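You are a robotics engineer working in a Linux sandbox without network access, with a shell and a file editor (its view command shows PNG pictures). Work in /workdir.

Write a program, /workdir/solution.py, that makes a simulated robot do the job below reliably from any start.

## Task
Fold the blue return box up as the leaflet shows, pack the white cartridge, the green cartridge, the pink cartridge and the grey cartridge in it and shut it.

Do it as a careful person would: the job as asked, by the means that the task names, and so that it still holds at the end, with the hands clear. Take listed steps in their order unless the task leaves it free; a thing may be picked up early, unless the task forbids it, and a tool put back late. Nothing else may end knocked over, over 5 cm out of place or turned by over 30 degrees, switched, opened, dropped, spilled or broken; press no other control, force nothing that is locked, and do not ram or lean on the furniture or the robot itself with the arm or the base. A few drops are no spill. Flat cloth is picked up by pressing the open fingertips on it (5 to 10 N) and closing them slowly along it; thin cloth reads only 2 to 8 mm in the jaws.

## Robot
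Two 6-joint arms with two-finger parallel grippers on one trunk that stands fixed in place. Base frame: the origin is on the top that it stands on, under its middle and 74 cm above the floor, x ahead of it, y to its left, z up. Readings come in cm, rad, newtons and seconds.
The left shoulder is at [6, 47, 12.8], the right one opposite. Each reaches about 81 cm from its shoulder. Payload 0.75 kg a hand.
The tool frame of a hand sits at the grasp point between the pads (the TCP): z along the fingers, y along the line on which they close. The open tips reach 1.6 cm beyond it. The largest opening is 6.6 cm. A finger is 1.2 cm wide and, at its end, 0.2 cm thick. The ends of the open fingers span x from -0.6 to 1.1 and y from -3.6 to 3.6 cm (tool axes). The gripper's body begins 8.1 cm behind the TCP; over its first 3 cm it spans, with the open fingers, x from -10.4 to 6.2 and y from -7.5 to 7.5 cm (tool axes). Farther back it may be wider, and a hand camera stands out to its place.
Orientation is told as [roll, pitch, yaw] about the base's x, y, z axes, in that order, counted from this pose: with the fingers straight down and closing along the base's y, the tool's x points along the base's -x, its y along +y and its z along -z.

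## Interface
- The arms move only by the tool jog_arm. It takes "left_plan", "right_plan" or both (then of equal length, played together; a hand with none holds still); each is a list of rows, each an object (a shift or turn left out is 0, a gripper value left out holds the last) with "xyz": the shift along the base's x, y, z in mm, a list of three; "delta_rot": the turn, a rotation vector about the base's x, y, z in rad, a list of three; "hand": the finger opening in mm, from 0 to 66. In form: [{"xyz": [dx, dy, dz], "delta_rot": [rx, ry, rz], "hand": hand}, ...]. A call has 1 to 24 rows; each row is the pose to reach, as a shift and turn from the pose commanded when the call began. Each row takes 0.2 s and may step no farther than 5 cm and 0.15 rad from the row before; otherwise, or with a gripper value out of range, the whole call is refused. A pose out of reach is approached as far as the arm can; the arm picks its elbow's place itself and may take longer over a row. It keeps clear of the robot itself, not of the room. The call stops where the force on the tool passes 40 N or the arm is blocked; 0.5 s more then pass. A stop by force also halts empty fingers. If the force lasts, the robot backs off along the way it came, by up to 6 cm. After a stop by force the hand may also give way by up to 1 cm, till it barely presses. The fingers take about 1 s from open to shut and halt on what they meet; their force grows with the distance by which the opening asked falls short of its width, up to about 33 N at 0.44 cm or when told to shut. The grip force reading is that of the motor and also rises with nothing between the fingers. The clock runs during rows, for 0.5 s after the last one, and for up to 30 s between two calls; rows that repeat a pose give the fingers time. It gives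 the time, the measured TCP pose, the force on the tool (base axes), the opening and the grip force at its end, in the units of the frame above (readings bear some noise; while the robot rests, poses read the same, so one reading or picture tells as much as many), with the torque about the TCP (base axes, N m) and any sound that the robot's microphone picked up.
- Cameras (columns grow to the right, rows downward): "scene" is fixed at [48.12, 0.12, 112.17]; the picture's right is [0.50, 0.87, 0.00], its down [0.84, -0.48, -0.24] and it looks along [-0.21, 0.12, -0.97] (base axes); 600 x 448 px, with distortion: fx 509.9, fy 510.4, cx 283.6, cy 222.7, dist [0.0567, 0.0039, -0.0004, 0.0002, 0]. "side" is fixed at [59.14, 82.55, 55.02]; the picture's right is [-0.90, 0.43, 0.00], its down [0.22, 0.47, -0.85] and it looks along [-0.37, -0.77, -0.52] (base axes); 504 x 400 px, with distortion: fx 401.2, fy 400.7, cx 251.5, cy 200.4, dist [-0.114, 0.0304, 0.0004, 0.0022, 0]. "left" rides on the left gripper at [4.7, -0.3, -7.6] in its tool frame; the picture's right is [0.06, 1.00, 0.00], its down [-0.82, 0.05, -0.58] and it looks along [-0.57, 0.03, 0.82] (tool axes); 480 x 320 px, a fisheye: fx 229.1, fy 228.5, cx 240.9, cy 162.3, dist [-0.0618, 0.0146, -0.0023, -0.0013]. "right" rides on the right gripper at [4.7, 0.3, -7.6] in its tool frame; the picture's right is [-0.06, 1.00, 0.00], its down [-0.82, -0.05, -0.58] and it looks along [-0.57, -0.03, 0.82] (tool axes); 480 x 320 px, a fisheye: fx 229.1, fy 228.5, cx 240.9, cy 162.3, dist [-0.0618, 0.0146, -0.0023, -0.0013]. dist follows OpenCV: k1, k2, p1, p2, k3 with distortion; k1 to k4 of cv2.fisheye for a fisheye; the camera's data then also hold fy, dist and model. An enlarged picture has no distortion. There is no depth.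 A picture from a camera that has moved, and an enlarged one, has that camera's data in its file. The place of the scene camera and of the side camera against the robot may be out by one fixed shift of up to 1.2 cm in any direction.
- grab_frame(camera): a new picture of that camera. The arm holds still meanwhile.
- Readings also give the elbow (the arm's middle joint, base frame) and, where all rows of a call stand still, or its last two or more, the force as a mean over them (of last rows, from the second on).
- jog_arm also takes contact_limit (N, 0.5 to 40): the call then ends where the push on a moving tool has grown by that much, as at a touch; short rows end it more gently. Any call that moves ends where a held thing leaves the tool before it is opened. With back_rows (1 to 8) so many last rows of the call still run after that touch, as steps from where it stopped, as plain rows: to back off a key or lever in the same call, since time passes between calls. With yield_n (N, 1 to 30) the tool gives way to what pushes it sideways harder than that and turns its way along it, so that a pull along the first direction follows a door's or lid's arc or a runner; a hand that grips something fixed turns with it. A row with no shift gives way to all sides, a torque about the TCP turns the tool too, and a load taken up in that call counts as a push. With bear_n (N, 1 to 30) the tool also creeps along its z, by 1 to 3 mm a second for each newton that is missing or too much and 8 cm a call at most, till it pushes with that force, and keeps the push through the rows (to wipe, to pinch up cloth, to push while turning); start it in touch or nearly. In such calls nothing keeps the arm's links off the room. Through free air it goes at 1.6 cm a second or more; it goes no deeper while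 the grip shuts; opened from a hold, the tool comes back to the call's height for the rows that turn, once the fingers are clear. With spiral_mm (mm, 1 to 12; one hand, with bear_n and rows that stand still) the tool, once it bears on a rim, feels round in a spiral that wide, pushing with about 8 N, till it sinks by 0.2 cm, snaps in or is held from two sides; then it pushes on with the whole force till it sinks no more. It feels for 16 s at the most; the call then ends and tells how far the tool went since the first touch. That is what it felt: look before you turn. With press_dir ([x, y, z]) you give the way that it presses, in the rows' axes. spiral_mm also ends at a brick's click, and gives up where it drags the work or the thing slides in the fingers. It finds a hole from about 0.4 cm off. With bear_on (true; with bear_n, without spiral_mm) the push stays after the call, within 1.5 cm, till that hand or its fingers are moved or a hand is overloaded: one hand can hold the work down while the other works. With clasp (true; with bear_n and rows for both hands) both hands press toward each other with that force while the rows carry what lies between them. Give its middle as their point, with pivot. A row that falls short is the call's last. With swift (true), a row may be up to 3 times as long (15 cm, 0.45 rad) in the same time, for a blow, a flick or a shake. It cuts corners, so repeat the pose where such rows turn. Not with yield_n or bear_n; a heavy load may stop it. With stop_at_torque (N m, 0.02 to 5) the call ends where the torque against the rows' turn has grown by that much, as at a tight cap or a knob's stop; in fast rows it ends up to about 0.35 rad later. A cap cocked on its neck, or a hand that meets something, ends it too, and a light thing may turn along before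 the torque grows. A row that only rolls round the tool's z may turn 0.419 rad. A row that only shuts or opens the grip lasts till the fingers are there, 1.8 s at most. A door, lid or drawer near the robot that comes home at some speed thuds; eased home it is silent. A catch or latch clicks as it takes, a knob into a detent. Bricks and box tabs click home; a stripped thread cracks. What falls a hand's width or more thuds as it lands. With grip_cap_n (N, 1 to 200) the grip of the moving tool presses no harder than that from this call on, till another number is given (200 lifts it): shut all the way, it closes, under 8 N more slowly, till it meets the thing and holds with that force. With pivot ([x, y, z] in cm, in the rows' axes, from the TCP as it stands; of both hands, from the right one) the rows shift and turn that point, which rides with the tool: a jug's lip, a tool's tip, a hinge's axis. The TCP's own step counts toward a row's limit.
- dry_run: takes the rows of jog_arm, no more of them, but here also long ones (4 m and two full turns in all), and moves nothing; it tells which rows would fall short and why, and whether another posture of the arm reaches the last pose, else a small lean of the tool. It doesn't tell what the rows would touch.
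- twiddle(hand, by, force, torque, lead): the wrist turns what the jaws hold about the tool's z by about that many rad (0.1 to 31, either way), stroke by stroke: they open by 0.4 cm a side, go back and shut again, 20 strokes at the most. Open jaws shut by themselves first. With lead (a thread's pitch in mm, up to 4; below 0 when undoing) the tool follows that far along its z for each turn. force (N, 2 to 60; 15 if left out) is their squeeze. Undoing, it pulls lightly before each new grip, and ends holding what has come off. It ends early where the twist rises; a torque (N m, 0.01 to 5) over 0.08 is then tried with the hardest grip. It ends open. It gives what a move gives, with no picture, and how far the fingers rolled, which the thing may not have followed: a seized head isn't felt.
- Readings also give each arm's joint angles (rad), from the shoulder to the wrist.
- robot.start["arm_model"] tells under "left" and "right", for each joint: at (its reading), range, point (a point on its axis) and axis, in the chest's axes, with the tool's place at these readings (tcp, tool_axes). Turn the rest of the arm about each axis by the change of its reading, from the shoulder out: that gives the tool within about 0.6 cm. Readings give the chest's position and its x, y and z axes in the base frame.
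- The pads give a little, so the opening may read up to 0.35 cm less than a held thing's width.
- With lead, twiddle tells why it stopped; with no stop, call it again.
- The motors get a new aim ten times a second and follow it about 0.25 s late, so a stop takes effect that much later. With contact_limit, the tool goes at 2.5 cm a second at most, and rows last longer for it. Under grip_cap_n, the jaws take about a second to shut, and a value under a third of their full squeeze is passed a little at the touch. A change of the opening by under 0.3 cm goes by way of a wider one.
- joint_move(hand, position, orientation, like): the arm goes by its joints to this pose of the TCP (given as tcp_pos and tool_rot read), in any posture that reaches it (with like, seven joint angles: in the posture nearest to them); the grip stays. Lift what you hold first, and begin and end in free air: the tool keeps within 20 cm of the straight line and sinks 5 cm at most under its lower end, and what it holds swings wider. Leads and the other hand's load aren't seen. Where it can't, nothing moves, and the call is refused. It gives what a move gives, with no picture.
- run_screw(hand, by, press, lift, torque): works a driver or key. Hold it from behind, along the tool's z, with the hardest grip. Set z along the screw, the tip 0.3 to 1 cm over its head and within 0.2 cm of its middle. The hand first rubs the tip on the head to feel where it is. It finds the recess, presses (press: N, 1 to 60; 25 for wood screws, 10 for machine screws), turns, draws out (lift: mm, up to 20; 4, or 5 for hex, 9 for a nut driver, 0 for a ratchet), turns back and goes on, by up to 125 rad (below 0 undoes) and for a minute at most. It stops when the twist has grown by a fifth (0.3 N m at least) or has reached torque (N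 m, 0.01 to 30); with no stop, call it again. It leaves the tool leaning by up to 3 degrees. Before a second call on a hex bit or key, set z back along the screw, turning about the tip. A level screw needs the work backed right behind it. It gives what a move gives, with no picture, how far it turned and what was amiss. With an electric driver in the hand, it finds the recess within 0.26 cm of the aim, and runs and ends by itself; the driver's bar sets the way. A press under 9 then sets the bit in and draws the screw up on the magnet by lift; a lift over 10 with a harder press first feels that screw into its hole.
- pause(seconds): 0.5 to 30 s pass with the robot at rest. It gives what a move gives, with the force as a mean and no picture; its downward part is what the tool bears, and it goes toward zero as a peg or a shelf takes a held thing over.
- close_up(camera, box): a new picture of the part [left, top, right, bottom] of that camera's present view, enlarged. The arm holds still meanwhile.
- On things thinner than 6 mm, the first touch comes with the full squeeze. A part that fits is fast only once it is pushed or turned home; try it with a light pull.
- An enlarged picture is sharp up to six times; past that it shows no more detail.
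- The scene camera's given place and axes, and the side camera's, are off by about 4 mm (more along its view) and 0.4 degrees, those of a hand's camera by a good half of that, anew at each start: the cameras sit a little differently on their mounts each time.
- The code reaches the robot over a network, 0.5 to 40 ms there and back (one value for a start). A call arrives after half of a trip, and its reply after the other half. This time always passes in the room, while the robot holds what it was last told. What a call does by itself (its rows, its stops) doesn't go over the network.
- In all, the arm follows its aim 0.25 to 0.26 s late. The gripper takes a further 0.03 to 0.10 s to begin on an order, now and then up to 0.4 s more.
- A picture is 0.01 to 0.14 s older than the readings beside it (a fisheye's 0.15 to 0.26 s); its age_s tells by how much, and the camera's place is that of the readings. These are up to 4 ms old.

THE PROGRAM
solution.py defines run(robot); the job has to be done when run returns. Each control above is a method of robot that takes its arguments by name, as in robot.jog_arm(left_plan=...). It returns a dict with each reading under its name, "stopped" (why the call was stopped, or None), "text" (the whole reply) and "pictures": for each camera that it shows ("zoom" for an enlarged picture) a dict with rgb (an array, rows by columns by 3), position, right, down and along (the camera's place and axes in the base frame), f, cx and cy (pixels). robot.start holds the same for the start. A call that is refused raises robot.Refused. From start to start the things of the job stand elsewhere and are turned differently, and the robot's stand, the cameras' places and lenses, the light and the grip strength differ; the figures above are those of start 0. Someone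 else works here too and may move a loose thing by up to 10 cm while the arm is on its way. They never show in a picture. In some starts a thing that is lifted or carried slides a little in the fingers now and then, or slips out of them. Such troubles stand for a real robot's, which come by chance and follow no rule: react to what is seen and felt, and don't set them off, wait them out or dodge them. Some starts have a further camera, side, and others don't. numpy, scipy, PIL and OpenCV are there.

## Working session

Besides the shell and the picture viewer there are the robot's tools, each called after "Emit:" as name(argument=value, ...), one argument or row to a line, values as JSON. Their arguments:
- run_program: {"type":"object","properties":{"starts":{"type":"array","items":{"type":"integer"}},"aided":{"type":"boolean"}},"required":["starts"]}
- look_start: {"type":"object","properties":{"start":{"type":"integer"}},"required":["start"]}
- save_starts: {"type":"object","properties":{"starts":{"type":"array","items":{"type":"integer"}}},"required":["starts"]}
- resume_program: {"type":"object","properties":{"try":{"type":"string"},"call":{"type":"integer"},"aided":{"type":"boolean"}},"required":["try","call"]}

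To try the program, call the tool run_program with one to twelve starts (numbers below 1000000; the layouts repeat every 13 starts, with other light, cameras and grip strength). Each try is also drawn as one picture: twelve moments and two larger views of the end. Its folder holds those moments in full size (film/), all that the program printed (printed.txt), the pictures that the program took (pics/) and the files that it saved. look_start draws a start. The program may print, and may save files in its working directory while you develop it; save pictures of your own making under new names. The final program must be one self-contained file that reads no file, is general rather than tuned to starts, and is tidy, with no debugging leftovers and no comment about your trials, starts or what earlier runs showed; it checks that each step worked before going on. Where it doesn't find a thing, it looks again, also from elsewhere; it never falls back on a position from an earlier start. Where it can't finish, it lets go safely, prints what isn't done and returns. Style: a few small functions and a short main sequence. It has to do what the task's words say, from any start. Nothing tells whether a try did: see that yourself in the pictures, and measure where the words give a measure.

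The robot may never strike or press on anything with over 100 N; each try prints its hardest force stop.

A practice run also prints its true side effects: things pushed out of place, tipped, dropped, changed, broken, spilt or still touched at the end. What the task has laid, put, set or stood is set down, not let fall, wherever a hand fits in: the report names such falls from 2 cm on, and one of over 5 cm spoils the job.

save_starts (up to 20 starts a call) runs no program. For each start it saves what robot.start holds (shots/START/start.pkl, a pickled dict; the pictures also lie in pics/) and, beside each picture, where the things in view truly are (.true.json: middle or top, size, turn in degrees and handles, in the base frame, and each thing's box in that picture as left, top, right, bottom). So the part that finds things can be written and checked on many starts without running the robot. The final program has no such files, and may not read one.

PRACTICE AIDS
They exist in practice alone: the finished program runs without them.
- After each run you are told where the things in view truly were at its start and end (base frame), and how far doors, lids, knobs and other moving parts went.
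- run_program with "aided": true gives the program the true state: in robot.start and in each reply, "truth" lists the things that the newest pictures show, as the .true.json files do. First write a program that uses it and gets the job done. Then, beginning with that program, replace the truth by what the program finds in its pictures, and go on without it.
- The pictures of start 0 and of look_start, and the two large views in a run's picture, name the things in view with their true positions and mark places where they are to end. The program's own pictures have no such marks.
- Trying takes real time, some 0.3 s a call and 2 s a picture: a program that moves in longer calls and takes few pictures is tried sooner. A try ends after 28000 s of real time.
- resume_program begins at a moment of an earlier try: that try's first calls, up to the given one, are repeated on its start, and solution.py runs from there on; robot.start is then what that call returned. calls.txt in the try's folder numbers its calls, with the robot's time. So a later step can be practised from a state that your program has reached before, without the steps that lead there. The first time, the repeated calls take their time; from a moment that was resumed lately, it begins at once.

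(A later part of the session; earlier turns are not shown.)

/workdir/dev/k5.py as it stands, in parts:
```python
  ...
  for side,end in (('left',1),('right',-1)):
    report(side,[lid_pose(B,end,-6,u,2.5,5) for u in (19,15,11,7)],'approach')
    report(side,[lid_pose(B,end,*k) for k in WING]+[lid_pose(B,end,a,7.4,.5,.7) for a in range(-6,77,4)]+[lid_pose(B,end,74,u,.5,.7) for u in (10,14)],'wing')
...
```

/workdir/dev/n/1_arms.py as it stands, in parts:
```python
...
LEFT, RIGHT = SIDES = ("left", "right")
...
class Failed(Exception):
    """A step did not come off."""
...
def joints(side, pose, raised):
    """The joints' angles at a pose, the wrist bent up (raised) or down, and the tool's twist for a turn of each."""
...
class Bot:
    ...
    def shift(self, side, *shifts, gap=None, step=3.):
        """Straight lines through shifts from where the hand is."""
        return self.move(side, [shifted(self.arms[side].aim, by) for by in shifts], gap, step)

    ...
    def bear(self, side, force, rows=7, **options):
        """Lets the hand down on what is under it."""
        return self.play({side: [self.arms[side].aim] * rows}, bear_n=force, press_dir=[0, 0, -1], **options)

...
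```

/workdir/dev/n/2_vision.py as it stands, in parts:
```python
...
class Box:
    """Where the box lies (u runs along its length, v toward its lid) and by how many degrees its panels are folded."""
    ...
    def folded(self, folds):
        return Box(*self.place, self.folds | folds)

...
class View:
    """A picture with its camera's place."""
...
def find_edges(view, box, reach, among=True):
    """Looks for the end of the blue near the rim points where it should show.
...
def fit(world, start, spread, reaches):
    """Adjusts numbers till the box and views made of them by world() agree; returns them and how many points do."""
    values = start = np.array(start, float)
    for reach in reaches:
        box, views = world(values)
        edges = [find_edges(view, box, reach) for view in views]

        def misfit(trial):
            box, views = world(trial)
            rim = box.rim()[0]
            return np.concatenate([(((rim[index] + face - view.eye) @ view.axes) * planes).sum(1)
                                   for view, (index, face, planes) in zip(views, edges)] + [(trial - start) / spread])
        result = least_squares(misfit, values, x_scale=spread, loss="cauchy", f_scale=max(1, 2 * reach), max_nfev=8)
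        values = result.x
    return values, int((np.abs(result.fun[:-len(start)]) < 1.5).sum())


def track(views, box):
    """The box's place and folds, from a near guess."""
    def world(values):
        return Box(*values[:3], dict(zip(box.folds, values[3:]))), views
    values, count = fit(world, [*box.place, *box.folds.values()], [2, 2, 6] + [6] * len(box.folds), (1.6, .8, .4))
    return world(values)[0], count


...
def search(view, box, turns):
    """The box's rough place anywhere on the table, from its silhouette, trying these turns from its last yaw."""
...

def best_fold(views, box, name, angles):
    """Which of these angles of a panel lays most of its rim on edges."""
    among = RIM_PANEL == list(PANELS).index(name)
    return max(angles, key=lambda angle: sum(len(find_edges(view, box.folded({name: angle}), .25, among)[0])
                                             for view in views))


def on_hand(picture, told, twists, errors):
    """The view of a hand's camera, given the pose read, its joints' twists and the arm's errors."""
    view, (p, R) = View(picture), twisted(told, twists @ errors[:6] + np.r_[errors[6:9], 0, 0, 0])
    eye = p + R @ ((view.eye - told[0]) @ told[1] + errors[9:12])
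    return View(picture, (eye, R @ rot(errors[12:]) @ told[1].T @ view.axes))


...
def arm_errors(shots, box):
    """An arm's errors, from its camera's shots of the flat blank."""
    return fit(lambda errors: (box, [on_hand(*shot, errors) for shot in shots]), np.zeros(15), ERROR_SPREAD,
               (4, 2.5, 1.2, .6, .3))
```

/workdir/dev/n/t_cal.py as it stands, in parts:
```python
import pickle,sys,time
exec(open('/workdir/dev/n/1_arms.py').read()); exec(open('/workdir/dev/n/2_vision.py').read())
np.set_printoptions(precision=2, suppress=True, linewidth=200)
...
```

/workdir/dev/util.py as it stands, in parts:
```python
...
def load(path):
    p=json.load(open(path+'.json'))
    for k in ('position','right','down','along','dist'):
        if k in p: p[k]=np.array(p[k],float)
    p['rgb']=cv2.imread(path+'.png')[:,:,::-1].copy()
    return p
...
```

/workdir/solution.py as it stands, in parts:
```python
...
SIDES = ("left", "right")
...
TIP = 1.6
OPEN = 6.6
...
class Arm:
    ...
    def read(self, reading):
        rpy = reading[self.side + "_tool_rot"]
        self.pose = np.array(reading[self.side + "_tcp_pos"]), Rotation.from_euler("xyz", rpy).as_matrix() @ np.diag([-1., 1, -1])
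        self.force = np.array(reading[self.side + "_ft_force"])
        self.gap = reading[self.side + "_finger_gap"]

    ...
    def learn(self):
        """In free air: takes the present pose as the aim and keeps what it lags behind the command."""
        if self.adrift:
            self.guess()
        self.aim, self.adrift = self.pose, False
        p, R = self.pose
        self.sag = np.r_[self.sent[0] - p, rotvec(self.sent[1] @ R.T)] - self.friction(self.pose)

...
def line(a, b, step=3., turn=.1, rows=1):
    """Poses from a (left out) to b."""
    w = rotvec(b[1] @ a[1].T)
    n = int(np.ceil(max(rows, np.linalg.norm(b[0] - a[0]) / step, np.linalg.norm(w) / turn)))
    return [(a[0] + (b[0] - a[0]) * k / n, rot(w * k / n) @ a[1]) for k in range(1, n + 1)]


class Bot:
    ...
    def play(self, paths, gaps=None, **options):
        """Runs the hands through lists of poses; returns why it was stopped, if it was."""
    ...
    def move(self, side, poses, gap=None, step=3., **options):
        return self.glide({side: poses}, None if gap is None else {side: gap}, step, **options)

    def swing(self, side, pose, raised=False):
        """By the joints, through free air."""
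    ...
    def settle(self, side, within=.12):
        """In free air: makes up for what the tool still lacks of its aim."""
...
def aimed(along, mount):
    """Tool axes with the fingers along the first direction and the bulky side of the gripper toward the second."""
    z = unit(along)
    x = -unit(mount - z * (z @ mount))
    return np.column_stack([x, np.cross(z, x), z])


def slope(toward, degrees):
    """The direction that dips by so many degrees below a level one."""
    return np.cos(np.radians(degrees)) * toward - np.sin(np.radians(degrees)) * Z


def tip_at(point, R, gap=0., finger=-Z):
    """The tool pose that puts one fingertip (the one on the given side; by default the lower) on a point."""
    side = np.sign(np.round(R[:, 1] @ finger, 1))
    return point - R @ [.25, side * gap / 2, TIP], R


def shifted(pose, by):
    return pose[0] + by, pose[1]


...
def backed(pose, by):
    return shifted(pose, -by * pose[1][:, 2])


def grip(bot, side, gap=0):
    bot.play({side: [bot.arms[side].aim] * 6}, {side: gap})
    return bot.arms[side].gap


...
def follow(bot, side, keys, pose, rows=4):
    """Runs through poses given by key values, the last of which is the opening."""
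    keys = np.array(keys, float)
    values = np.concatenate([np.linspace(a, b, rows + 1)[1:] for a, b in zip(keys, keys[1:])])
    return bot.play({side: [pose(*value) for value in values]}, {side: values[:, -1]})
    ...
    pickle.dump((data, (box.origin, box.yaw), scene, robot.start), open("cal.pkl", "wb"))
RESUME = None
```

```bash
cd /workdir/dev/n; python3 - <<'E'
s=open('2_vision.py').read()
old=s[s.index("        def misfit(trial):"):s.index("def track(")]
new='''        def misfit(trial):
            box, views = world(trial)
            rim = box.rim()[0]
            off = np.concatenate([(((rim[index] + face - view.eye) @ view.axes) * planes).sum(1)
                                  for view, (index, face, planes) in zip(views, edges)])
            return np.r_[np.sign(off) * soft * np.sqrt(np.log1p((off / soft)**2)), (trial - start) / spread]
        result = least_squares(misfit, values, x_scale=spread, max_nfev=10)
        values = result.x
    return values, int((np.abs(result.fun[:-len(start)]) < 1.1).sum())


'''
s=s.replace(old,new).replace("        edges = [find_edges(view, box, reach) for view in views]\n","        edges, soft = [find_edges(view, box, reach) for view in views], max(1, 2 * reach)\n")
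old=s[s.index("def best_fold("):s.index("def on_hand(")]
new='''def best_fold(views, box, name, angles):
    """Which of these angles of a panel lays most of the rim that turns with it on edges."""
    turning = np.abs(box.folded({name: 0}).rim()[0] - box.folded({name: 90}).rim()[0]).max(1) > 1
    return max(angles, key=lambda angle: sum(len(find_edges(view, box.folded({name: angle}), .3, turning)[0])
                                             for view in views))


'''
s=s.replace(old,new)
s+='''

class Worker(Bot):
    """The robot with its eyes, and what it knows of the box."""

    def __init__(self, robot):
        super().__init__(robot)
        self.box, self.scene_rise = None, 0.

    def scene_view(self, points=None, margin=0):
        """The scene camera's view, enlarged round these points if any are given."""
        if points is None:
            self.scene = picture = self.call("grab_frame", camera="scene")["pictures"]["scene"]
        else:
            pixels = View(self.scene).pixels(np.vstack([points + margin * way for way in (X, -X, Y, -Y)]))
            size = self.scene["rgb"].shape[1::-1]
            box = np.r_[np.clip(pixels.min(0), 0, np.subtract(size, 40)), np.clip(pixels.max(0), 40, size)]
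            picture = self.call("close_up", camera="scene", box=box.astype(int).tolist())["pictures"]["zoom"]
        view = View(picture)
        return View(picture, (view.eye + self.scene_rise * Z, view.axes))

    def shot(self, side):
        """A hand camera's picture, with the pose read and the joints' twists."""
        arm = self.arms[side]
        self.call("pause", seconds=.5)
        return self.call("grab_frame", camera=side)["pictures"][side], arm.told, joints(side, arm.told, arm.raised)[1]

    def hand_view(self, side):
        return on_hand(*self.shot(side), self.arms[side].errors)

    def expect(self, folds):
        self.box = self.box.folded(folds)

    def look(self, *sides, unsure=None):
        """Measures the box anew, trying out angles for the unsure panels; returns how far it has moved."""
        views = [self.hand_view(side) for side in sides] + [self.scene_view(self.box.rim()[0], 7)]
        box, count = track(views, self.box)
        rough = search(views[-1], self.box, range(-32, 33, 4))
        if np.abs(rough.place - box.place).max() > 2:
            box, count = max((box, count), track(views, rough), key=lambda result: result[1])
        for name, angles in (unsure or {}).items():
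            box = box.folded({name: best_fold(views, box, name, angles)})
        if unsure:
            box, count = track(views, box)
        moved, self.box = np.linalg.norm((box.place - self.box.place) * [1, 1, .2]), box
        return moved
'''
open('2_vision.py','w').write(s)
E
cat > 3_steps.py <<'E'


# ---------------------------------------------------------------- moves that many steps share

END = {LEFT: 1, RIGHT: -1}  # the end of the box, along u, at which each hand works


def check(condition, trouble):
    if not condition:
        raise Failed(trouble)


def park(bot, side):
    bot.swing(side, (np.array([26, 42 * END[side], 24.]), aimed(-Z, X)))


def approach(bot, side, pose, gap, raised=False, via=9 * Z):
    """Brings a hand to pose(box), in free air, and looks at the box from there; again if it has moved."""
    bot.swing(side, shifted(pose(bot.box), via), raised)
    bot.look()
    for _ in range(3):
        bot.move(side, [shifted(pose(bot.box), via), pose(bot.box)], gap)
        bot.settle(side)
        if bot.look(side) < 1.5:
            return bot.box
        bot.shift(side, via)
    raise Failed("the box does not stay in place")


def release(bot, side, gap=4.):
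    """Lets go of a wall held from above."""
    bot.grip(side, gap)
    bot.shift(side, 7 * Z, 11 * Z + 14 * END[side] * Y + 3 * X)


def hold_front(bot, side):
    """Grips the front wall from above, which stands it upright."""
    def pose(box, up=0):
        outward = END[side] * box.U
        return backed((box(3 * END[side], -6.65, 4.4), aimed(slope(-outward, 78), outward)), up)
    box = approach(bot, side, lambda box: shifted(pose(box, 5.5), -.6 * box.V), 4.4, via=5 * Z + 8 * END[side] * Y)
    bot.move(side, [shifted(pose(box), -.6 * box.V)], step=1)
    bot.play({side: line(bot.arms[side].aim, pose(box), rows=5)}, {side: np.linspace(3.6, 1, 5)})
    if not .1 < bot.grip(side) < .6:
        release(bot, side)
        raise Failed("the front wall is not in the jaws")
    bot.expect({"front": 90})


def drag(bot, side, x, y):
    """Slides the box, by the wall that this hand holds, to a place square to the robot, and holds it down there."""
    bot.look()
    box, goal, (p, R) = bot.box, Box(x, y, 90), bot.arms[side].aim
    turn = goal.R @ box.R.T
    bot.move(side, [(p + .3 * Z, R), (goal.origin + turn @ (p - box.origin) + .3 * Z, turn @ R)], step=.8)
    bot.box = Box(*goal.place, box.folds)
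    bot.bear(side, 10, bear_on=True)
    bot.look()
    check(np.linalg.norm(bot.box.origin - goal.origin) < 3, "the box did not slide to its place")


def pry(bot, side, edge, inward, R):
    """Bends a flat flap up: a fingertip on the table is pushed against its edge and raised."""
    bot.move(side, [tip_at(edge - .8 * inward + .9 * Z, R, OPEN)])
    bot.bear(side, 2)
    bot.shift(side, 1.2 * inward, step=.3)
    bot.play({side: [bot.arms[side].aim] * 6}, {side: np.linspace(5.5, .3, 6)})
    bot.shift(side, 1.5 * inward + 2.2 * Z, step=.4)
    bot.shift(side, -5.5 * inward + .5 * Z, step=1)


# ---------------------------------------------------------------- getting ready

HOME = Box(27, -16, 90)


def find_blank(bot):
    view = bot.scene_view()
    bot.box, count = track([view], search(view, Box(25, 0, 0), range(0, 360, 4)))
    check(count > 120, "the flat box is not in sight")


def on_blank(box, side, z):
    """The pose in which a hand's shut fingers press on its end of the flat blank."""
    if side == LEFT:
        return tip_at(box(15, 0, z), aimed(slope(-Y, 72), X))
    return tip_at(box(-21, 0, z), aimed(slope(Y, 80), -Y + .3 * X))


def square_up(bot):
    """Both hands press on the ends of the blank and slide it to where it is folded."""
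    for side in (RIGHT, LEFT):
        bot.swing(side, on_blank(bot.box, side, 14))
    bot.look()
    box = bot.box
    for side in SIDES:
        bot.move(side, [on_blank(box, side, 14), on_blank(box, side, 3.5)], 0)
        bot.settle(side)
        bot.move(side, [on_blank(box, side, 1.5)])
        bot.bear(side, 4, 10)
    way = [Box(*box.place + (HOME.place - box.place) * [share**.7, share**.7, share]) for share in np.linspace(0, 1, 21)]
    bot.play({side: [shifted(bot.arms[side].aim, on_blank(place, side, 0)[0] - on_blank(box, side, 0)[0])
                     for place in way] for side in SIDES}, bear_n=4, press_dir=[0, 0, -1])
    for side in SIDES:
        bot.shift(side, 3 * Z, 13 * Z, gap=OPEN)
    park(bot, LEFT)
    bot.box = HOME
    bot.look()
    check(np.all(np.abs(bot.box.place - HOME.place) < [2, 2.5, 6]), "the flat box did not slide to its place")


def calibrate_scene(bot):
    """Finds how far the scene camera's height is out, from the size of the blank."""
    view = bot.scene_view(bot.box.rim()[0], 4)

    def world(values):
        return Box(*values[:3]), [View(view.picture, (view.eye + values[3] * Z, view.axes))]
    values, _ = fit(world, [*bot.box.place, 0], [2, 2, 6, 2], (.8, .4))
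    bot.box, bot.scene_rise = Box(*values[:3]), bot.scene_rise + values[3]


def calibrate(bot, side):
    """Finds an arm's errors by looking at the blank in several postures."""
    out, shots = END[side] * Y, []
    for dip, mount, far, high, raised in ((90, X, 7, 12, False), (70, -X, 5, 12, False), (30, -out - Z, 13, 16, False),
                                          (35, X, 17, 9, False), (70, out, 7, 12, False), (50, Z, 12, 12, True)):
        try:
            bot.swing(side, tip_at(27 * X - 5 * Y + far * out + high * Z, aimed(slope(-out, dip), mount)), raised)
        except bot.robot.Refused:
            continue
        shots.append(bot.shot(side))
    check(bot.look() < .5, "the box was moved while the arm measured it")
    errors, count = arm_errors(shots, bot.box)
    check(len(shots) > 3 and count > 500, f"the {side} hand's camera does not see the box")
    bot.arms[side].errors = errors
    bot.arms[side].learn()


def hold_blank(bot):
    box = approach(bot, RIGHT, lambda box: on_blank(box, RIGHT, 4), 0)
    bot.move(RIGHT, [on_blank(box, RIGHT, 1)])
    bot.bear(RIGHT, 6, bear_on=True)


# ---------------------------------------------------------------- folding the box

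WALL = {1: "back", -1: "front"}  # by their side along v


def ear_grip(box, wall, angle):
    """The left hand's pose on a wall's ear as the wall folds; the ear's bend keeps the gripper off the table."""
    bend = np.radians(np.interp(angle, [0, 45, 90, 175], [42, 42, 5, -36]))
    skew = np.radians(np.interp(angle, [30, 80], [-14 if wall < 0 else -3, 21]))
    up, inner = slope(wall * box.V, -angle), slope(wall * box.V, -angle - 90)
    ear = np.cos(bend) * box.U + np.sin(bend) * inner
    return box(10.47, wall * 6.65, .15) + 4.1 * up + 2.8 * ear, aimed(-np.cos(skew) * ear - np.sin(skew) * up, up)


def fold_wall(bot, wall):
    """Folds the front or back wall by its ear, far enough past upright that it springs back to nearly that."""
    def axes(box):
        return aimed(slope(-box.U, 33) - .15 * (wall < 0) * box.V, wall * box.V)
    name, ear = WALL[wall], (WALL[wall] + " ear", 1)
    box = approach(bot, LEFT, lambda box: tip_at(box(18, wall * 9.4, 3), axes(box), OPEN), OPEN, True, 9 * Z + 3 * Y)
    pry(bot, LEFT, box(16.83, wall * 9.4, 0), -box.U, axes(box))
    bot.look(LEFT, unsure={ear: range(0, 41, 4)})
    box = bot.box
    hold = ear_grip(box, wall, 0)
    below = backed(hold, -TIP)[0] * [1, 1, 0]
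    bot.move(LEFT, [tip_at(below + 8 * box.U + 2 * Z, hold[1], 4), tip_at(below + 7 * box.U + .9 * Z, hold[1], 4)], 4)
    bot.settle(LEFT)
    bot.move(LEFT, [tip_at(below + .6 * box.U + .8 * Z, hold[1], 4)], step=.8)
    bot.play({LEFT: line(bot.arms[LEFT].aim, hold, rows=6)}, {LEFT: np.linspace(3.4, 0, 6)})
    gripped = bot.grip(LEFT) > .1
    if gripped:
        bot.play({LEFT: [ear_grip(box, wall, angle) for angle in range(5, 156, 5)]})
        if wall < 0:
            bot.bear(LEFT, 18, 8)
        bot.play({LEFT: [ear_grip(box, wall, angle) for angle in range(150, 89, -5)]})
        bot.expect({name: 78, ear: 0} | ({"lid": 0, "tuck": 0} if wall > 0 else {}))
    bot.grip(LEFT, 3)
    bot.shift(LEFT, 7 * box.U + 3 * Z, 12 * box.U + 8 * Z)
    check(gripped, f"the {name} wall's ear is not in the jaws")
    bot.look(LEFT, unsure={name: range(0, 96, 2)})
    check(bot.box.folds[name] > 60, f"the {name} wall does not stand")


def ears(end, angle):
    return {(name + " ear", end): angle for name in WALL.values()}


def push_ears(bot, side):
    """Sweeps both ears of an end inward, past square, with the shut fingers."""
    def pose(box, u, v, z):
        return tip_at(box(END[side] * u, v, z), aimed(slope(-END[side] * box.U, 38), Z))
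    box = approach(bot, side, lambda box: pose(box, 21, -8, 6), 0, True, 6 * Z + 3 * END[side] * Y)
    way = (19, 10.5, 4), (14.3, 10.3, 3.3), (14, 6, 3.3), (12, 4, 3.5), (9.5, 4, 3.5), (7.5, 5, 3.5), (9, 3.5, 4), (19, 2, 5)
    bot.move(side, [pose(box, u, wall * v, z) for wall in (-1, 1) for u, v, z in way] + [pose(box, 21, 0, 10)], step=1.5)
    bot.expect(ears(END[side], 65))
    bot.look(side, unsure={"back": range(56, 91, 2)} | ears(END[side], range(0, 101, 4)))


def at_end(box, side, u, z, dip, gap):
    """The pose for working on an end wall, by the place of the outer fingertip."""
    outward = END[side] * box.U
    return tip_at(box(END[side] * u, -.5, z), aimed(slope(-outward, dip), -box.V), gap, outward - Z)


def raise_end(bot, side):
    """Pries up the flap at an end and lifts it against the ears, so that it stays off the table."""
    end = END[side]
    box = approach(bot, side, lambda box: at_end(box, side, 25, 3, 33, OPEN), OPEN)
    pry(bot, side, box(end * 24.05, 0, 0), -end * box.U, at_end(box, side, 0, 0, 33, 0)[1])
    bot.look(side, unsure={("inner", end): range(0, 41, 4)})
    box = bot.box
    bot.move(side, [at_end(box, side, 26, 3, 36, OPEN)], OPEN)
    bot.move(side, [at_end(box, side, 25.5, 1.1, 36, OPEN)])
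    bot.settle(side)
    arc = [(10.8 + 8.2 * np.cos(angle), .15 + 8.2 * np.sin(angle)) for angle in np.radians([5, 30, 55, 75, 92, 65])]
    bot.follow(side, [(u, z, 36, OPEN) for u, z in [(25.5, 1.1), (22, .9), *arc, (20, 4), (26, 5)]],
               lambda *key: at_end(box, side, *key))
    bot.expect({("outer", end): 25, ("top", end): 10, ("inner", end): 15})
    bot.look(side, unsure={("outer", end): range(0, 61, 3)})
    bot.shift(side, 8 * Z + 3 * end * Y)


def lie_across_ears(bot):
    """The right hand's open fingers pull the back wall upright by its ear, and hold both walls down by their ears."""
    def pose(box, v, z):
        R = aimed(slope(box.U, 12), Z)
        return box(-11.7, v, z) - R @ [1.2, 0, -.9], R
    box = bot.box
    bot.move(RIGHT, [shifted(pose(box, 2, 9.5), -7 * box.U), pose(box, 3.6, 9.3)], 6)
    bot.settle(RIGHT)
    bot.move(RIGHT, [pose(box, 3.6, 7.9)])
    bot.bear(RIGHT, 2)
    start = bot.arms[RIGHT].aim
    bot.play({RIGHT: line(start, shifted(start, -4.5 * box.V - .9 * Z), .35)}, bear_n=3, press_dir=[0, 0, -1])
    bot.bear(RIGHT, 7, bear_on=True)
    bot.look(unsure={"back": range(60, 95, 2)})


def crease_ears(bot, side):
    """Presses each ear of an end almost flat against its wall, so that it springs back to square."""
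    end = END[side]

    def pose(box, wall, u, v, z=3.3):
        return tip_at(box(end * u, wall * v, z), aimed(slope(box.V, 55 if wall > 0 else 90), -box.V))
    box = approach(bot, side, lambda box: pose(box, -1, 15.5, 1.5, 10), 0, via=5 * Z + 3 * end * Y)
    for wall in (-1, 1):
        bot.move(side, [pose(box, wall, 15.5, 1.5, 12), pose(box, wall, 15.5, 1.5, 8)])
        bot.settle(side)
        bot.move(side, [pose(box, wall, u, v) for u, v in ((15.5, 1.5), (10.5, 2.4), (8.3, 3.3), (7, 4.4), (6.7, 5))], step=1)
        bot.move(side, [pose(box, wall, 6.7, 3.5), pose(box, wall, 6.7, 2.5, 9), pose(box, wall, 6.7, 2.5, 12)], step=1.5)
    bot.move(side, [pose(box, 1, 20, -2, 14)])
    bot.expect(ears(end, 90))
    bot.look(side, unsure=ears(end, range(40, 121, 4)))


def roll_end(bot, side):
    """Stands an end's outer wall up, rolls its inner wall over the ears and squeezes the two together."""
    end, arm = END[side], bot.arms[side]
    box = approach(bot, side, lambda box: at_end(box, side, 26, 3.6, 35, 1), 1)
    keys = [(26, 3.6, 35, 1), (20, 3.7, 35, 1.2), (17.9, 3.8, 35, 4.3), (14, 3.9, 35, 5.5), (11.5, 3.7, 35, 5.5),
            (11.4, 3.7, 55, 4.6), (11.9, 4.5, 75, 4.2), (12, 4.3, 85, 3.9), (12, 3.5, 90, 3.6), (11.8, 2.5, 90, 3),
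            (11.5, 2, 90, 2.3), (11.2, 2, 90, 1.4)]
    bot.clicked = False
    for a, b in zip(keys, keys[1:]):
        stopped = bot.follow(side, [a, b], lambda *key: at_end(box, side, *key))
        check(not stopped and np.linalg.norm(arm.pose[0] - arm.aim[0]) < 1.5, "the inner wall does not go in")
    bot.grip(side, .92)
    bot.shift(side, -Z, step=.1)
    bot.grip(side, 2.5)
    bot.shift(side, 9 * Z)
    bot.expect({("outer", end): 90, ("top", end): 80, ("inner", end): 98} | ears(end, 90))
    press_home(bot, side)


def press_home(bot, side):
    """Presses on the top of a rolled end wall till its tabs click into the base."""
    box = bot.box
    R = aimed(-Z, END[side] * box.U)
    bot.move(side, [tip_at(box(END[side] * 10.4, -1, 10), R, finger=Z)], 3)
    bot.settle(side)
    bot.shift(side, -2.4 * Z)
    bot.bear(side, 8, 10)
    bot.shift(side, 4 * Z)
    check(bot.clicked, "the tabs have not clicked")


def hold_end(bot):
    """The left hand, which is over the finished end wall, grips it."""
    bot.look(LEFT)
    box = bot.box
    pose = box(10.45, -.5, 4.4), aimed(-Z, -box.V)
    bot.move(LEFT, [backed(pose, 6)], 3)
    bot.settle(LEFT)
    bot.move(LEFT, [pose], step=1)
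    check(.5 < bot.grip(LEFT) < 1.4, "the end wall is not in the jaws")


def fold_box(bot):
    hold_blank(bot)
    calibrate(bot, LEFT)
    fold_wall(bot, 1)
    fold_wall(bot, -1)
    bot.shift(RIGHT, 12 * Z)
    hold_front(bot, RIGHT)
    bot.bear(RIGHT, 8, bear_on=True)
    push_ears(bot, LEFT)
    raise_end(bot, LEFT)
    park(bot, LEFT)
    drag(bot, RIGHT, 28, -4)
    release(bot, RIGHT)
    hold_front(bot, LEFT)
    bot.bear(LEFT, 10, bear_on=True)
    push_ears(bot, RIGHT)
    lie_across_ears(bot)
    release(bot, LEFT)
    crease_ears(bot, LEFT)
    roll_end(bot, LEFT)
    hold_end(bot)
    bot.shift(RIGHT, 4 * Z, 8 * Z - 8 * Y)
    drag(bot, LEFT, 27, 4)
    crease_ears(bot, RIGHT)
    raise_end(bot, RIGHT)
    roll_end(bot, RIGHT)
    bot.shift(RIGHT, 3 * Z - 20 * Y)
    release(bot, LEFT, 3)
E
cat > 4_main.py <<'E'


def run(robot):
    bot = Worker(robot)
    find_blank(bot)
    square_up(bot)
    calibrate_scene(bot)
    calibrate(bot, RIGHT)
    fold_box(bot)
E
cat > dbg.py <<'E'


# ================================================================ DEBUG
import pickle, functools, traceback, copy
np.set_printoptions(precision=2, suppress=True, linewidth=200)
D = {"n": 0, "truth": {}, "off": np.zeros(3), "looks": [], "states": {}, "depth": 0}
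NAMES = {"front wall": "front", "back wall": "back", "lid": "lid", "tuck flap": "tuck"}
for _s, _e in (("left", -1), ("right", 1)):
    for _a, _b in (("outer wall", "outer"), ("wall top", "top"), ("inner wall", "inner"), ("front ear", "front ear"), ("back ear", "back ear"), ("lid wing", "wing")):
        NAMES[_s + " " + _a] = (_b, _e)
def short(k): return k[0].upper() if isinstance(k, str) else "".join(w[0] for w in k[0].split()) + "+-"[k[1] < 0]
def log(*a): print(D["n"], *a, file=open("log.txt", "a"))
_call = Bot.call
def dbg_call(s, name, **kw):
    D["n"] += 1
    try: r = _call(s, name, **kw)
    except Exception as e:
        log("REFUSED", name, str(e)[:150]); raise
    for t in r.get("truth") or []: D["truth"][t["name"].replace("blue return box ", "")] = t | {"n": D["n"]}
    if "left_tcp_pos" in r: D["last"] = r
    if name in ("jog_arm", "joint_move", "pause"):
        for l in r.get("text", "").split("\n"):
            if l.strip() and not re.match(r"t:|left_|right_|chest|(left|right) joints allow", l): log("  !", l[:170])
    return r
Bot.call = dbg_call
def true_state(since):
    T = {k: t for k, t in D["truth"].items() if t["n"] > since}
    t = T.get("blue return box")
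    return (np.array([*t["centre"][:2], t["yaw"]]) if t else None), {NAMES[k]: t["now"] for k, t in T.items() if k in NAMES and "now" in t}, (t or {}).get("tilt")
_sv, _hv, _look = Worker.scene_view, Worker.hand_view, Worker.look
def sv(s, *a, **k):
    v = _sv(s, *a, **k); D.setdefault("views", []).append(v); return v
def hv(s, *a, **k):
    v = _hv(s, *a, **k); D.setdefault("views", []).append(v); return v
def pack_view(v): return ({k: (cv2.imencode(".png", x)[1] if k == "rgb" else x) for k, x in v.picture.items()}, v.eye, v.axes)
def look(s, *sides, unsure=None):
    n0, before = D["n"], s.box; D["views"] = []
    r = _look(s, *sides, unsure=unsure)
    place, folds, tilt = true_state(n0)
    if place is not None and not s.box.folds and not s.arms[LEFT].errors.any(): D["off"] = (s.box.place - place) * [1, 1, 0]
    err = "" if place is None else f"err {(s.box.place - place - D['off']).round(1)}" + (f" tilt {tilt}" if tilt else "")
    log("   look", "".join(x[0] for x in sides), s.box.place.round(1), err, " ".join(f"{short(k)}={v:.0f}" + (f"/{folds[k]:.0f}" if k in folds else "") for k, v in s.box.folds.items()),
        " ".join(f"{short(k)}=/{v:.0f}" for k, v in folds.items() if k not in s.box.folds and abs(v) > 3))
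    pickle.dump({"n": D["n"], "step": D.get("step"), "views": [pack_view(v) for v in D["views"]], "before": (before.place, before.folds), "after": (s.box.place, s.box.folds), "unsure": unsure,
                 "truth": (place, folds), "off": D["off"]}, open("looks.pkl", "ab"))
    return r
Worker.scene_view, Worker.hand_view, Worker.look = sv, hv, look
_grip, _bear, _play = Bot.grip, Bot.bear, Bot.play
def state(s, h):
    a = s.arms[h]; b = s.box
    return f"{h[0]} tip {((a.pose[0] + a.pose[1] @ [.25, 0, TIP] - b.origin) @ b.R).round(1)} F {np.round(D['last'][h + '_ft_force'])} gap {a.gap}"
def grip_(s, h, gap=0.):
    r = _grip(s, h, gap); log("   grip", gap, state(s, h)); return r
def bear_(s, h, f, *a, **k):
    r = _bear(s, h, f, *a, **k); log("   bear", f, state(s, h)); return r
def play_(s, paths, *a, **k):
    r = _play(s, paths, *a, **k)
    for h in paths:
        e = s.arms[h].pose[0] - paths[h][-1][0]
        if np.linalg.norm(e) > 1. and "bear_n" not in k: log("   lag", (e @ s.box.R).round(1), state(s, h))
    return r
Bot.grip, Bot.bear, Bot.play = grip_, bear_, play_
def snap(bot):
    arms = {h: {k: v for k, v in vars(a).items()} for h, a in bot.arms.items()}
    D["states"][D["n"]] = copy.deepcopy({"arms": arms, "box": (bot.box.place, bot.box.folds) if bot.box else None, "off": D["off"],
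                                         "more": {k: v for k, v in vars(bot).items() if k not in ("robot", "arms", "box", "scene")}})
    pickle.dump(D["states"], open("state.pkl", "wb"))
def traced(f):
    @functools.wraps(f)
    def g(bot, *a, **k):
        D["step"] = f.__name__ + str([x for x in a if not callable(x)]); snap(bot)
        log(">>", D["step"], "t", round(D.get("last", {}).get("t", 0)))
        try: return f(bot, *a, **k)
        except Failed as e:
            log("FAILED", f.__name__, e); raise
        finally: snap(bot)
    return g
for _n in STEPS.split():
    if _n in globals(): globals()[_n] = traced(globals()[_n])
_run = run
def resumed(robot):
    bot = Worker(robot); D["n"], st = pickle.loads(RESUME); D["last"] = robot.start
    for h, a in bot.arms.items(): vars(a).update(st["arms"][h])
    bot.box = Box(*st["box"][0], st["box"][1]); D["off"] = st["off"]; vars(bot).update(st["more"]); bot.scene_view()
    return bot
def run(robot):
    try:
        if RESUME: rest(resumed(robot))
        else: _run(robot)
    except Failed as e: print("FAILED", D["n"], D.get("step"), e)
    except Exception: print(traceback.format_exc()[-700:])
E
cat > mk.sh <<'E'
#!/bin/bash
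# mk.sh [clean] | [R=run_startS:call] mk.sh 'statements of rest(bot)'
cd /workdir/dev/n; cat [1-9]_*.py > ../../solution.py
if [ "$1" != clean ]; then
python3 - "$1" <<'P' >> ../../solution.py
import os,glob,pickle,sys,re
src=''.join(open(f).read() for f in sorted(glob.glob('[3-9]_*.py')))
names=[n for n in re.findall(r'^def (\w+)\(bot',src,re.M) if n not in ('approach','pry','park','attempt')]
print('\nSTEPS =',repr(' '.join(names)))
r=os.environ.get('R')
if r:
    run,call=r.split(':'); d=glob.glob(f'/workdir/runs/{run}*')[0]; S=pickle.load(open(d+'/state.pkl','rb'))
    print('RESUME =',pickle.dumps((int(call),S[int(call)])))
    print('def rest(bot):\n'+''.join('    '+l+'\n' for l in sys.argv[1].split('\n')))
else: print('RESUME = None')
P
cat dbg.py >> ../../solution.py; fi
python3 -m py_compile ../../solution.py
E
chmod +x mk.sh; ./mk.sh; python3 t_cal.py | grep -v sub
```

```text
[ 27.   -15.45  86.16] [ 26.  -15.5  84. ] [ 26.04 -15.08  85.94] 379 0.3 0.1
0 left [-0.1  0.1 -0.1  0.1 -0.2  1.5] [-0.14  0.24  0.17  0.08  0.01 -0.08] [-0.1 -0.2 -0. ] 4816 2.8
0 right [ 1.1  0.   0.3 -3.4 -0.4  1.1] [ 0.03  0.26  0.29  0.17 -0.01 -0.31] [-0.  -0.1  0.4] 4355 2.8
[ 26.95 -14.9   90.14] [ 26. -15.  92.] [ 25.73 -14.92  90.35] 365 0.3 0.1
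1 left [ 0.5 -0.1 -0.1 -1.9  0.7  1.1] [ 0.2  -0.05  0.04 -0.25 -0.14 -0.17] [ 0.1 -0.2 -0.4] 5423 3.3
1 right [-0.3  0.2  0.   0.8  0.4 -1.8] [ 0.22 -0.08  0.33 -0.19  0.16  0.28] [-0.3 -0.1 -0.1] 4289 2.5
[ 27.05 -15.2   91.51] [ 27.  -14.5  92. ] [ 26.82 -14.34  91.6 ] 402 0.3 0.1
5 left [-0.3 -0.  -0.1  0.5  0.8  0.3] [ 0.21  0.19 -0.01 -0.12  0.03  0.05] [ 0.1 -0.1  0. ] 5727 2.6
5 right [-0.3  0.5 -0.1  0.3 -2.3 -0.3] [-0.79 -0.16  0.48  0.42  0.16 -0.43] [-0.1 -0.1 -0.4] 4530 2.2
[ 27.15 -15.4   90.69] [ 27. -15.  92.] [ 27.13 -15.21  90.27] 382 0.3 0.1
8 left [ 0.6 -0.1 -0.1 -1.7  1.1  0.2] [ 0.23  0.06  0.1  -0.05 -0.03 -0.31] [-0.2 -0.2 -0.4] 5630 3.1
8 right [ 0.9  0.6 -0.7 -3.4 -1.8  1.4] [-0.96  0.25  0.19  0.04  0.31 -0.07] [ 0.3 -0.   0.9] 4398 2.8
```

Emit:
run_program(
  starts=[0,5],
  aided=true,
)

```text
start 0: the program ran to its end; ended at 394 s after 285 calls; force stops 1, the hardest at 40 N; side effects: filter box right dust is still touched; filter box right inner is still touched; filter box left front ear is still touched; filter box left dust is still touched; filter box left back ear is still touched; picture: runs/066_start0/film.png
truly, at the start (base frame, cm): blue return box middle [26.3, -10.1, 0.2], turned 69.0 degrees; white cartridge middle [33.4, 44.7, 1.5], turned 168.0 degrees; blue return box inside top [26.0, -9.9, 0.3], turned 69.0 degrees; green cartridge middle [31.7, 38.2, 1.5], turned 162.0 degrees; pink cartridge middle [30.0, 31.8, 1.5], turned 168.0 degrees; grey cartridge middle [28.3, 25.3, 1.5], turned 162.0 degrees; blue return box left front ear middle [30.5, -26.1, 0.2], turned to -0.0 degrees (shut 90.0, open 0.0); small filter tray middle [30.8, 35.0, 0.6], turned 165.0 degrees; blue return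 box left inner wall middle [18.9, -29.6, 0.2], turned to 0.0 degrees (shut 90.0, open 0.0); blue return box left wall top middle [20.1, -26.4, 0.2], turned to 0.0 degrees (shut 90.0, open 0.0); blue return box left outer wall middle [21.3, -23.2, 0.2], turned to 0.0 degrees (shut 90.0, open 0.0); blue return box front wall middle [35.5, -13.6, 0.2], turned to 0.0 degrees (shut 90.0, open 0.0); blue return box left back ear middle [12.5, -19.2, 0.2], turned to 0.0 degrees (shut 90.0, open 0.0); blue return box right inner wall middle [33.8, 9.5, 0.2], turned to 0.0 degrees (shut 90.0, open 0.0)
truly, at the end (base frame, cm): blue return box middle [30.3, -8.3, 0.2], turned 86.0 degrees; white cartridge middle [33.4, 44.7, 1.5], turned 168.0 degrees; blue return box inside top [29.9, -8.2, 0.3], turned 86.0 degrees; green cartridge middle [31.7, 38.2, 1.5], turned 162.0 degrees; pink cartridge middle [30.0, 31.8, 1.5], turned 168.0 degrees; grey cartridge middle [28.3, 25.3, 1.5], turned 162.0 degrees; blue return box right inner wall middle [31.5, 8.3, 4.7], turned to 80.7 degrees (shut 90.0, open 0.0); blue return box right wall top middle [31.6, 9.0, 1.6], turned to 16.6 degrees (shut 90.0, open 0.0); blue return box right outer wall middle [31.3, 5.6, 0.8], turned to 11.5 degrees (shut 90.0, open 0.0); blue return box left front ear middle [34.4, -16.8, 3.1], turned to 139.6 degrees (shut 90.0, open 0.0); blue return box right front ear middle [34.7, 2.0, 3.1], turned to 87.7 degrees (shut 90.0, open 0.0); blue return box left back ear middle [25.5, -16.7, 3.1], turned to 126.0 degrees (shut 90.0, open 0.0); blue return box right back ear middle [27.5, 2.8, 3.1], turned to 83.6 degrees (shut 90.0, open 0.0); blue return box front wall middle [36.9, -8.8, 3.3], turned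 to 91.1 degrees (shut 90.0, open 0.0); blue return box left outer wall middle [29.3, -22.2, 0.2], turned to 0.0 degrees (shut 90.0, open 0.0); blue return box right lid wing middle [25.3, 4.1, 13.1], turned to 13.4 degrees (shut 90.0, open 0.0)
truly, parts that move: blue return box left front ear turns from 90 (shut) to 0 (open) degrees: -0 at the start, -17.8 to 140.1 on the way, 139.6 at the end; blue return box left inner wall turns from 90 (shut) to 0 (open) degrees: 0 at the start, 0 to 2.8 on the way, 0.1 at the end; blue return box left wall top turns from 90 (shut) to 0 (open) degrees: 0 at the start, -0.4 to 1.7 on the way, -0.2 at the end; blue return box left outer wall turns from 90 (shut) to 0 (open) degrees: 0 at the start, -5.9 to 0.6 on the way, 0 at the end; blue return box front wall turns from 90 (shut) to 0 (open) degrees: 0 at the start, 0 to 95.3 on the way, 91.1 at the end; blue return box left back ear turns from 90 (shut) to 0 (open) degrees: 0 at the start, -10.1 to 126 on the way, 126 at the end; blue return box right inner wall turns from 90 (shut) to 0 (open) degrees: 0 at the start, 0 to 114.9 on the way, 80.7 at the end; blue return box left lid wing turns from 90 (shut) to 0 (open) degrees: 0 at the start, 0 to 1.5 on the way, 1 at the end
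FAILED 285 roll_end['left'] the inner wall does not go in

start 5: the program ran to its end; ended at 407 s after 293 calls; force stops 0; side effects: filter box right front ear is still touched; filter box right dust is still touched; filter box right inner is still touched; filter box left front ear is still touched; filter box left back ear is still touched; picture: runs/066_start5/film.png
truly, at the start (base frame, cm): blue return box middle [24.2, -4.3, 0.2], turned 99.0 degrees; white cartridge middle [29.7, 25.7, 1.5], turned 16.0 degrees; blue return box inside top [23.8, -4.4, 0.3], turned 99.0 degrees; green cartridge middle [28.2, 32.3, 1.5], turned 10.0 degrees; pink cartridge middle [26.7, 38.8, 1.5], turned 16.0 degrees; grey cartridge middle [25.2, 45.3, 1.5], turned 10.0 degrees; small filter tray middle [27.5, 35.5, 0.6], turned 13.0 degrees; blue return box left inner wall middle [27.6, -25.0, 0.2], turned to 0.0 degrees (shut 90.0, open 0.0); blue return box left wall top middle [27.0, -21.6, 0.2], turned to 0.0 degrees (shut 90.0, open 0.0); blue return box left front ear middle [35.9, -16.1, 0.2], turned to -0.0 degrees (shut 90.0, open 0.0); blue return box left outer wall middle [26.5, -18.1, 0.2], turned to 0.0 degrees (shut 90.0, open 0.0); blue return box right inner wall middle [20.8, 16.3, 0.2], turned to 0.0 degrees (shut 90.0, open 0.0); blue return box right front ear middle [31.6, 10.5, 0.2], turned to -0.0 degrees (shut 90.0, open 0.0); blue return box left back ear middle [16.8, -19.2, 0.2], turned to 0.0 degrees (shut 90.0, open 0.0); blue return box right wall top middle [21.4, 12.9, 0.2], turned to 0.0 degrees (shut 90.0, open 0.0); blue return box right outer wall middle [22.0, 9.5, 0.2], turned to 0.0 degrees (shut 90.0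, open 0.0)
truly, at the end (base frame, cm): blue return box middle [30.1, -7.4, 0.2], turned 86.0 degrees; white cartridge middle [29.7, 25.7, 1.5], turned 16.0 degrees; blue return box inside top [29.7, -7.3, 0.3], turned 86.0 degrees; green cartridge middle [28.2, 32.3, 1.5], turned 10.0 degrees; pink cartridge middle [26.7, 38.8, 1.5], turned 16.0 degrees; grey cartridge middle [25.2, 45.3, 1.5], turned 10.0 degrees; blue return box right inner wall middle [31.2, 7.0, 2.9], turned to 143.3 degrees (shut 90.0, open 0.0); blue return box right back ear middle [27.3, 3.7, 3.1], turned to 84.0 degrees (shut 90.0, open 0.0); blue return box right outer wall middle [31.1, 6.5, 1.1], turned to 16.8 degrees (shut 90.0, open 0.0); blue return box right front ear middle [34.4, 3.0, 3.1], turned to 87.5 degrees (shut 90.0, open 0.0); blue return box left front ear middle [33.6, -16.4, 3.1], turned to 126.3 degrees (shut 90.0, open 0.0); blue return box right wall top middle [31.4, 9.8, 2.1], turned to 7.4 degrees (shut 90.0, open 0.0); blue return box left back ear middle [25.6, -16.5, 3.1], turned to 110.6 degrees (shut 90.0, open 0.0); blue return box left outer wall middle [29.1, -21.3, 0.2], turned to 0.3 degrees (shut 90.0, open 0.0); blue return box front wall middle [36.6, -7.8, 3.3], turned to 92.0 degrees (shut 90.0, open 0.0); blue return box right lid wing middle [24.3, 5.2, 13.1], turned to -1.8 degrees (shut 90.0, open 0.0)
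truly, parts that move: blue return box left inner wall turns from 90 (shut) to 0 (open) degrees: 0 at the start, 0 to 2.5 on the way, 0 at the end; blue return box left wall top turns from 90 (shut) to 0 (open) degrees: 0 at the start, -0.4 to 1.6 on the way, -0.1 at the end; blue return box left front ear turns from 90 (shut) to 0 (open) degrees: -0 at the start, -18.4 to 126.4 on the way, 126.3 at the end; blue return box left outer wall turns from 90 (shut) to 0 (open) degrees: 0 at the start, -5.3 to 0.3 on the way, 0.3 at the end; blue return box right inner wall turns from 90 (shut) to 0 (open) degrees: 0 at the start, -0.1 to 143.3 on the way, 143.3 at the end; blue return box right front ear turns from 90 (shut) to 0 (open) degrees: -0 at the start, -20.2 to 172 on the way, 87.5 at the end; blue return box left back ear turns from 90 (shut) to 0 (open) degrees: 0 at the start, -8.1 to 126.1 on the way, 110.6 at the end; blue return box right wall top turns from 90 (shut) to 0 (open) degrees: 0 at the start, -0.3 to 13.3 on the way, 7.4 at the end
FAILED 293 roll_end['left'] the inner wall does not go in
```

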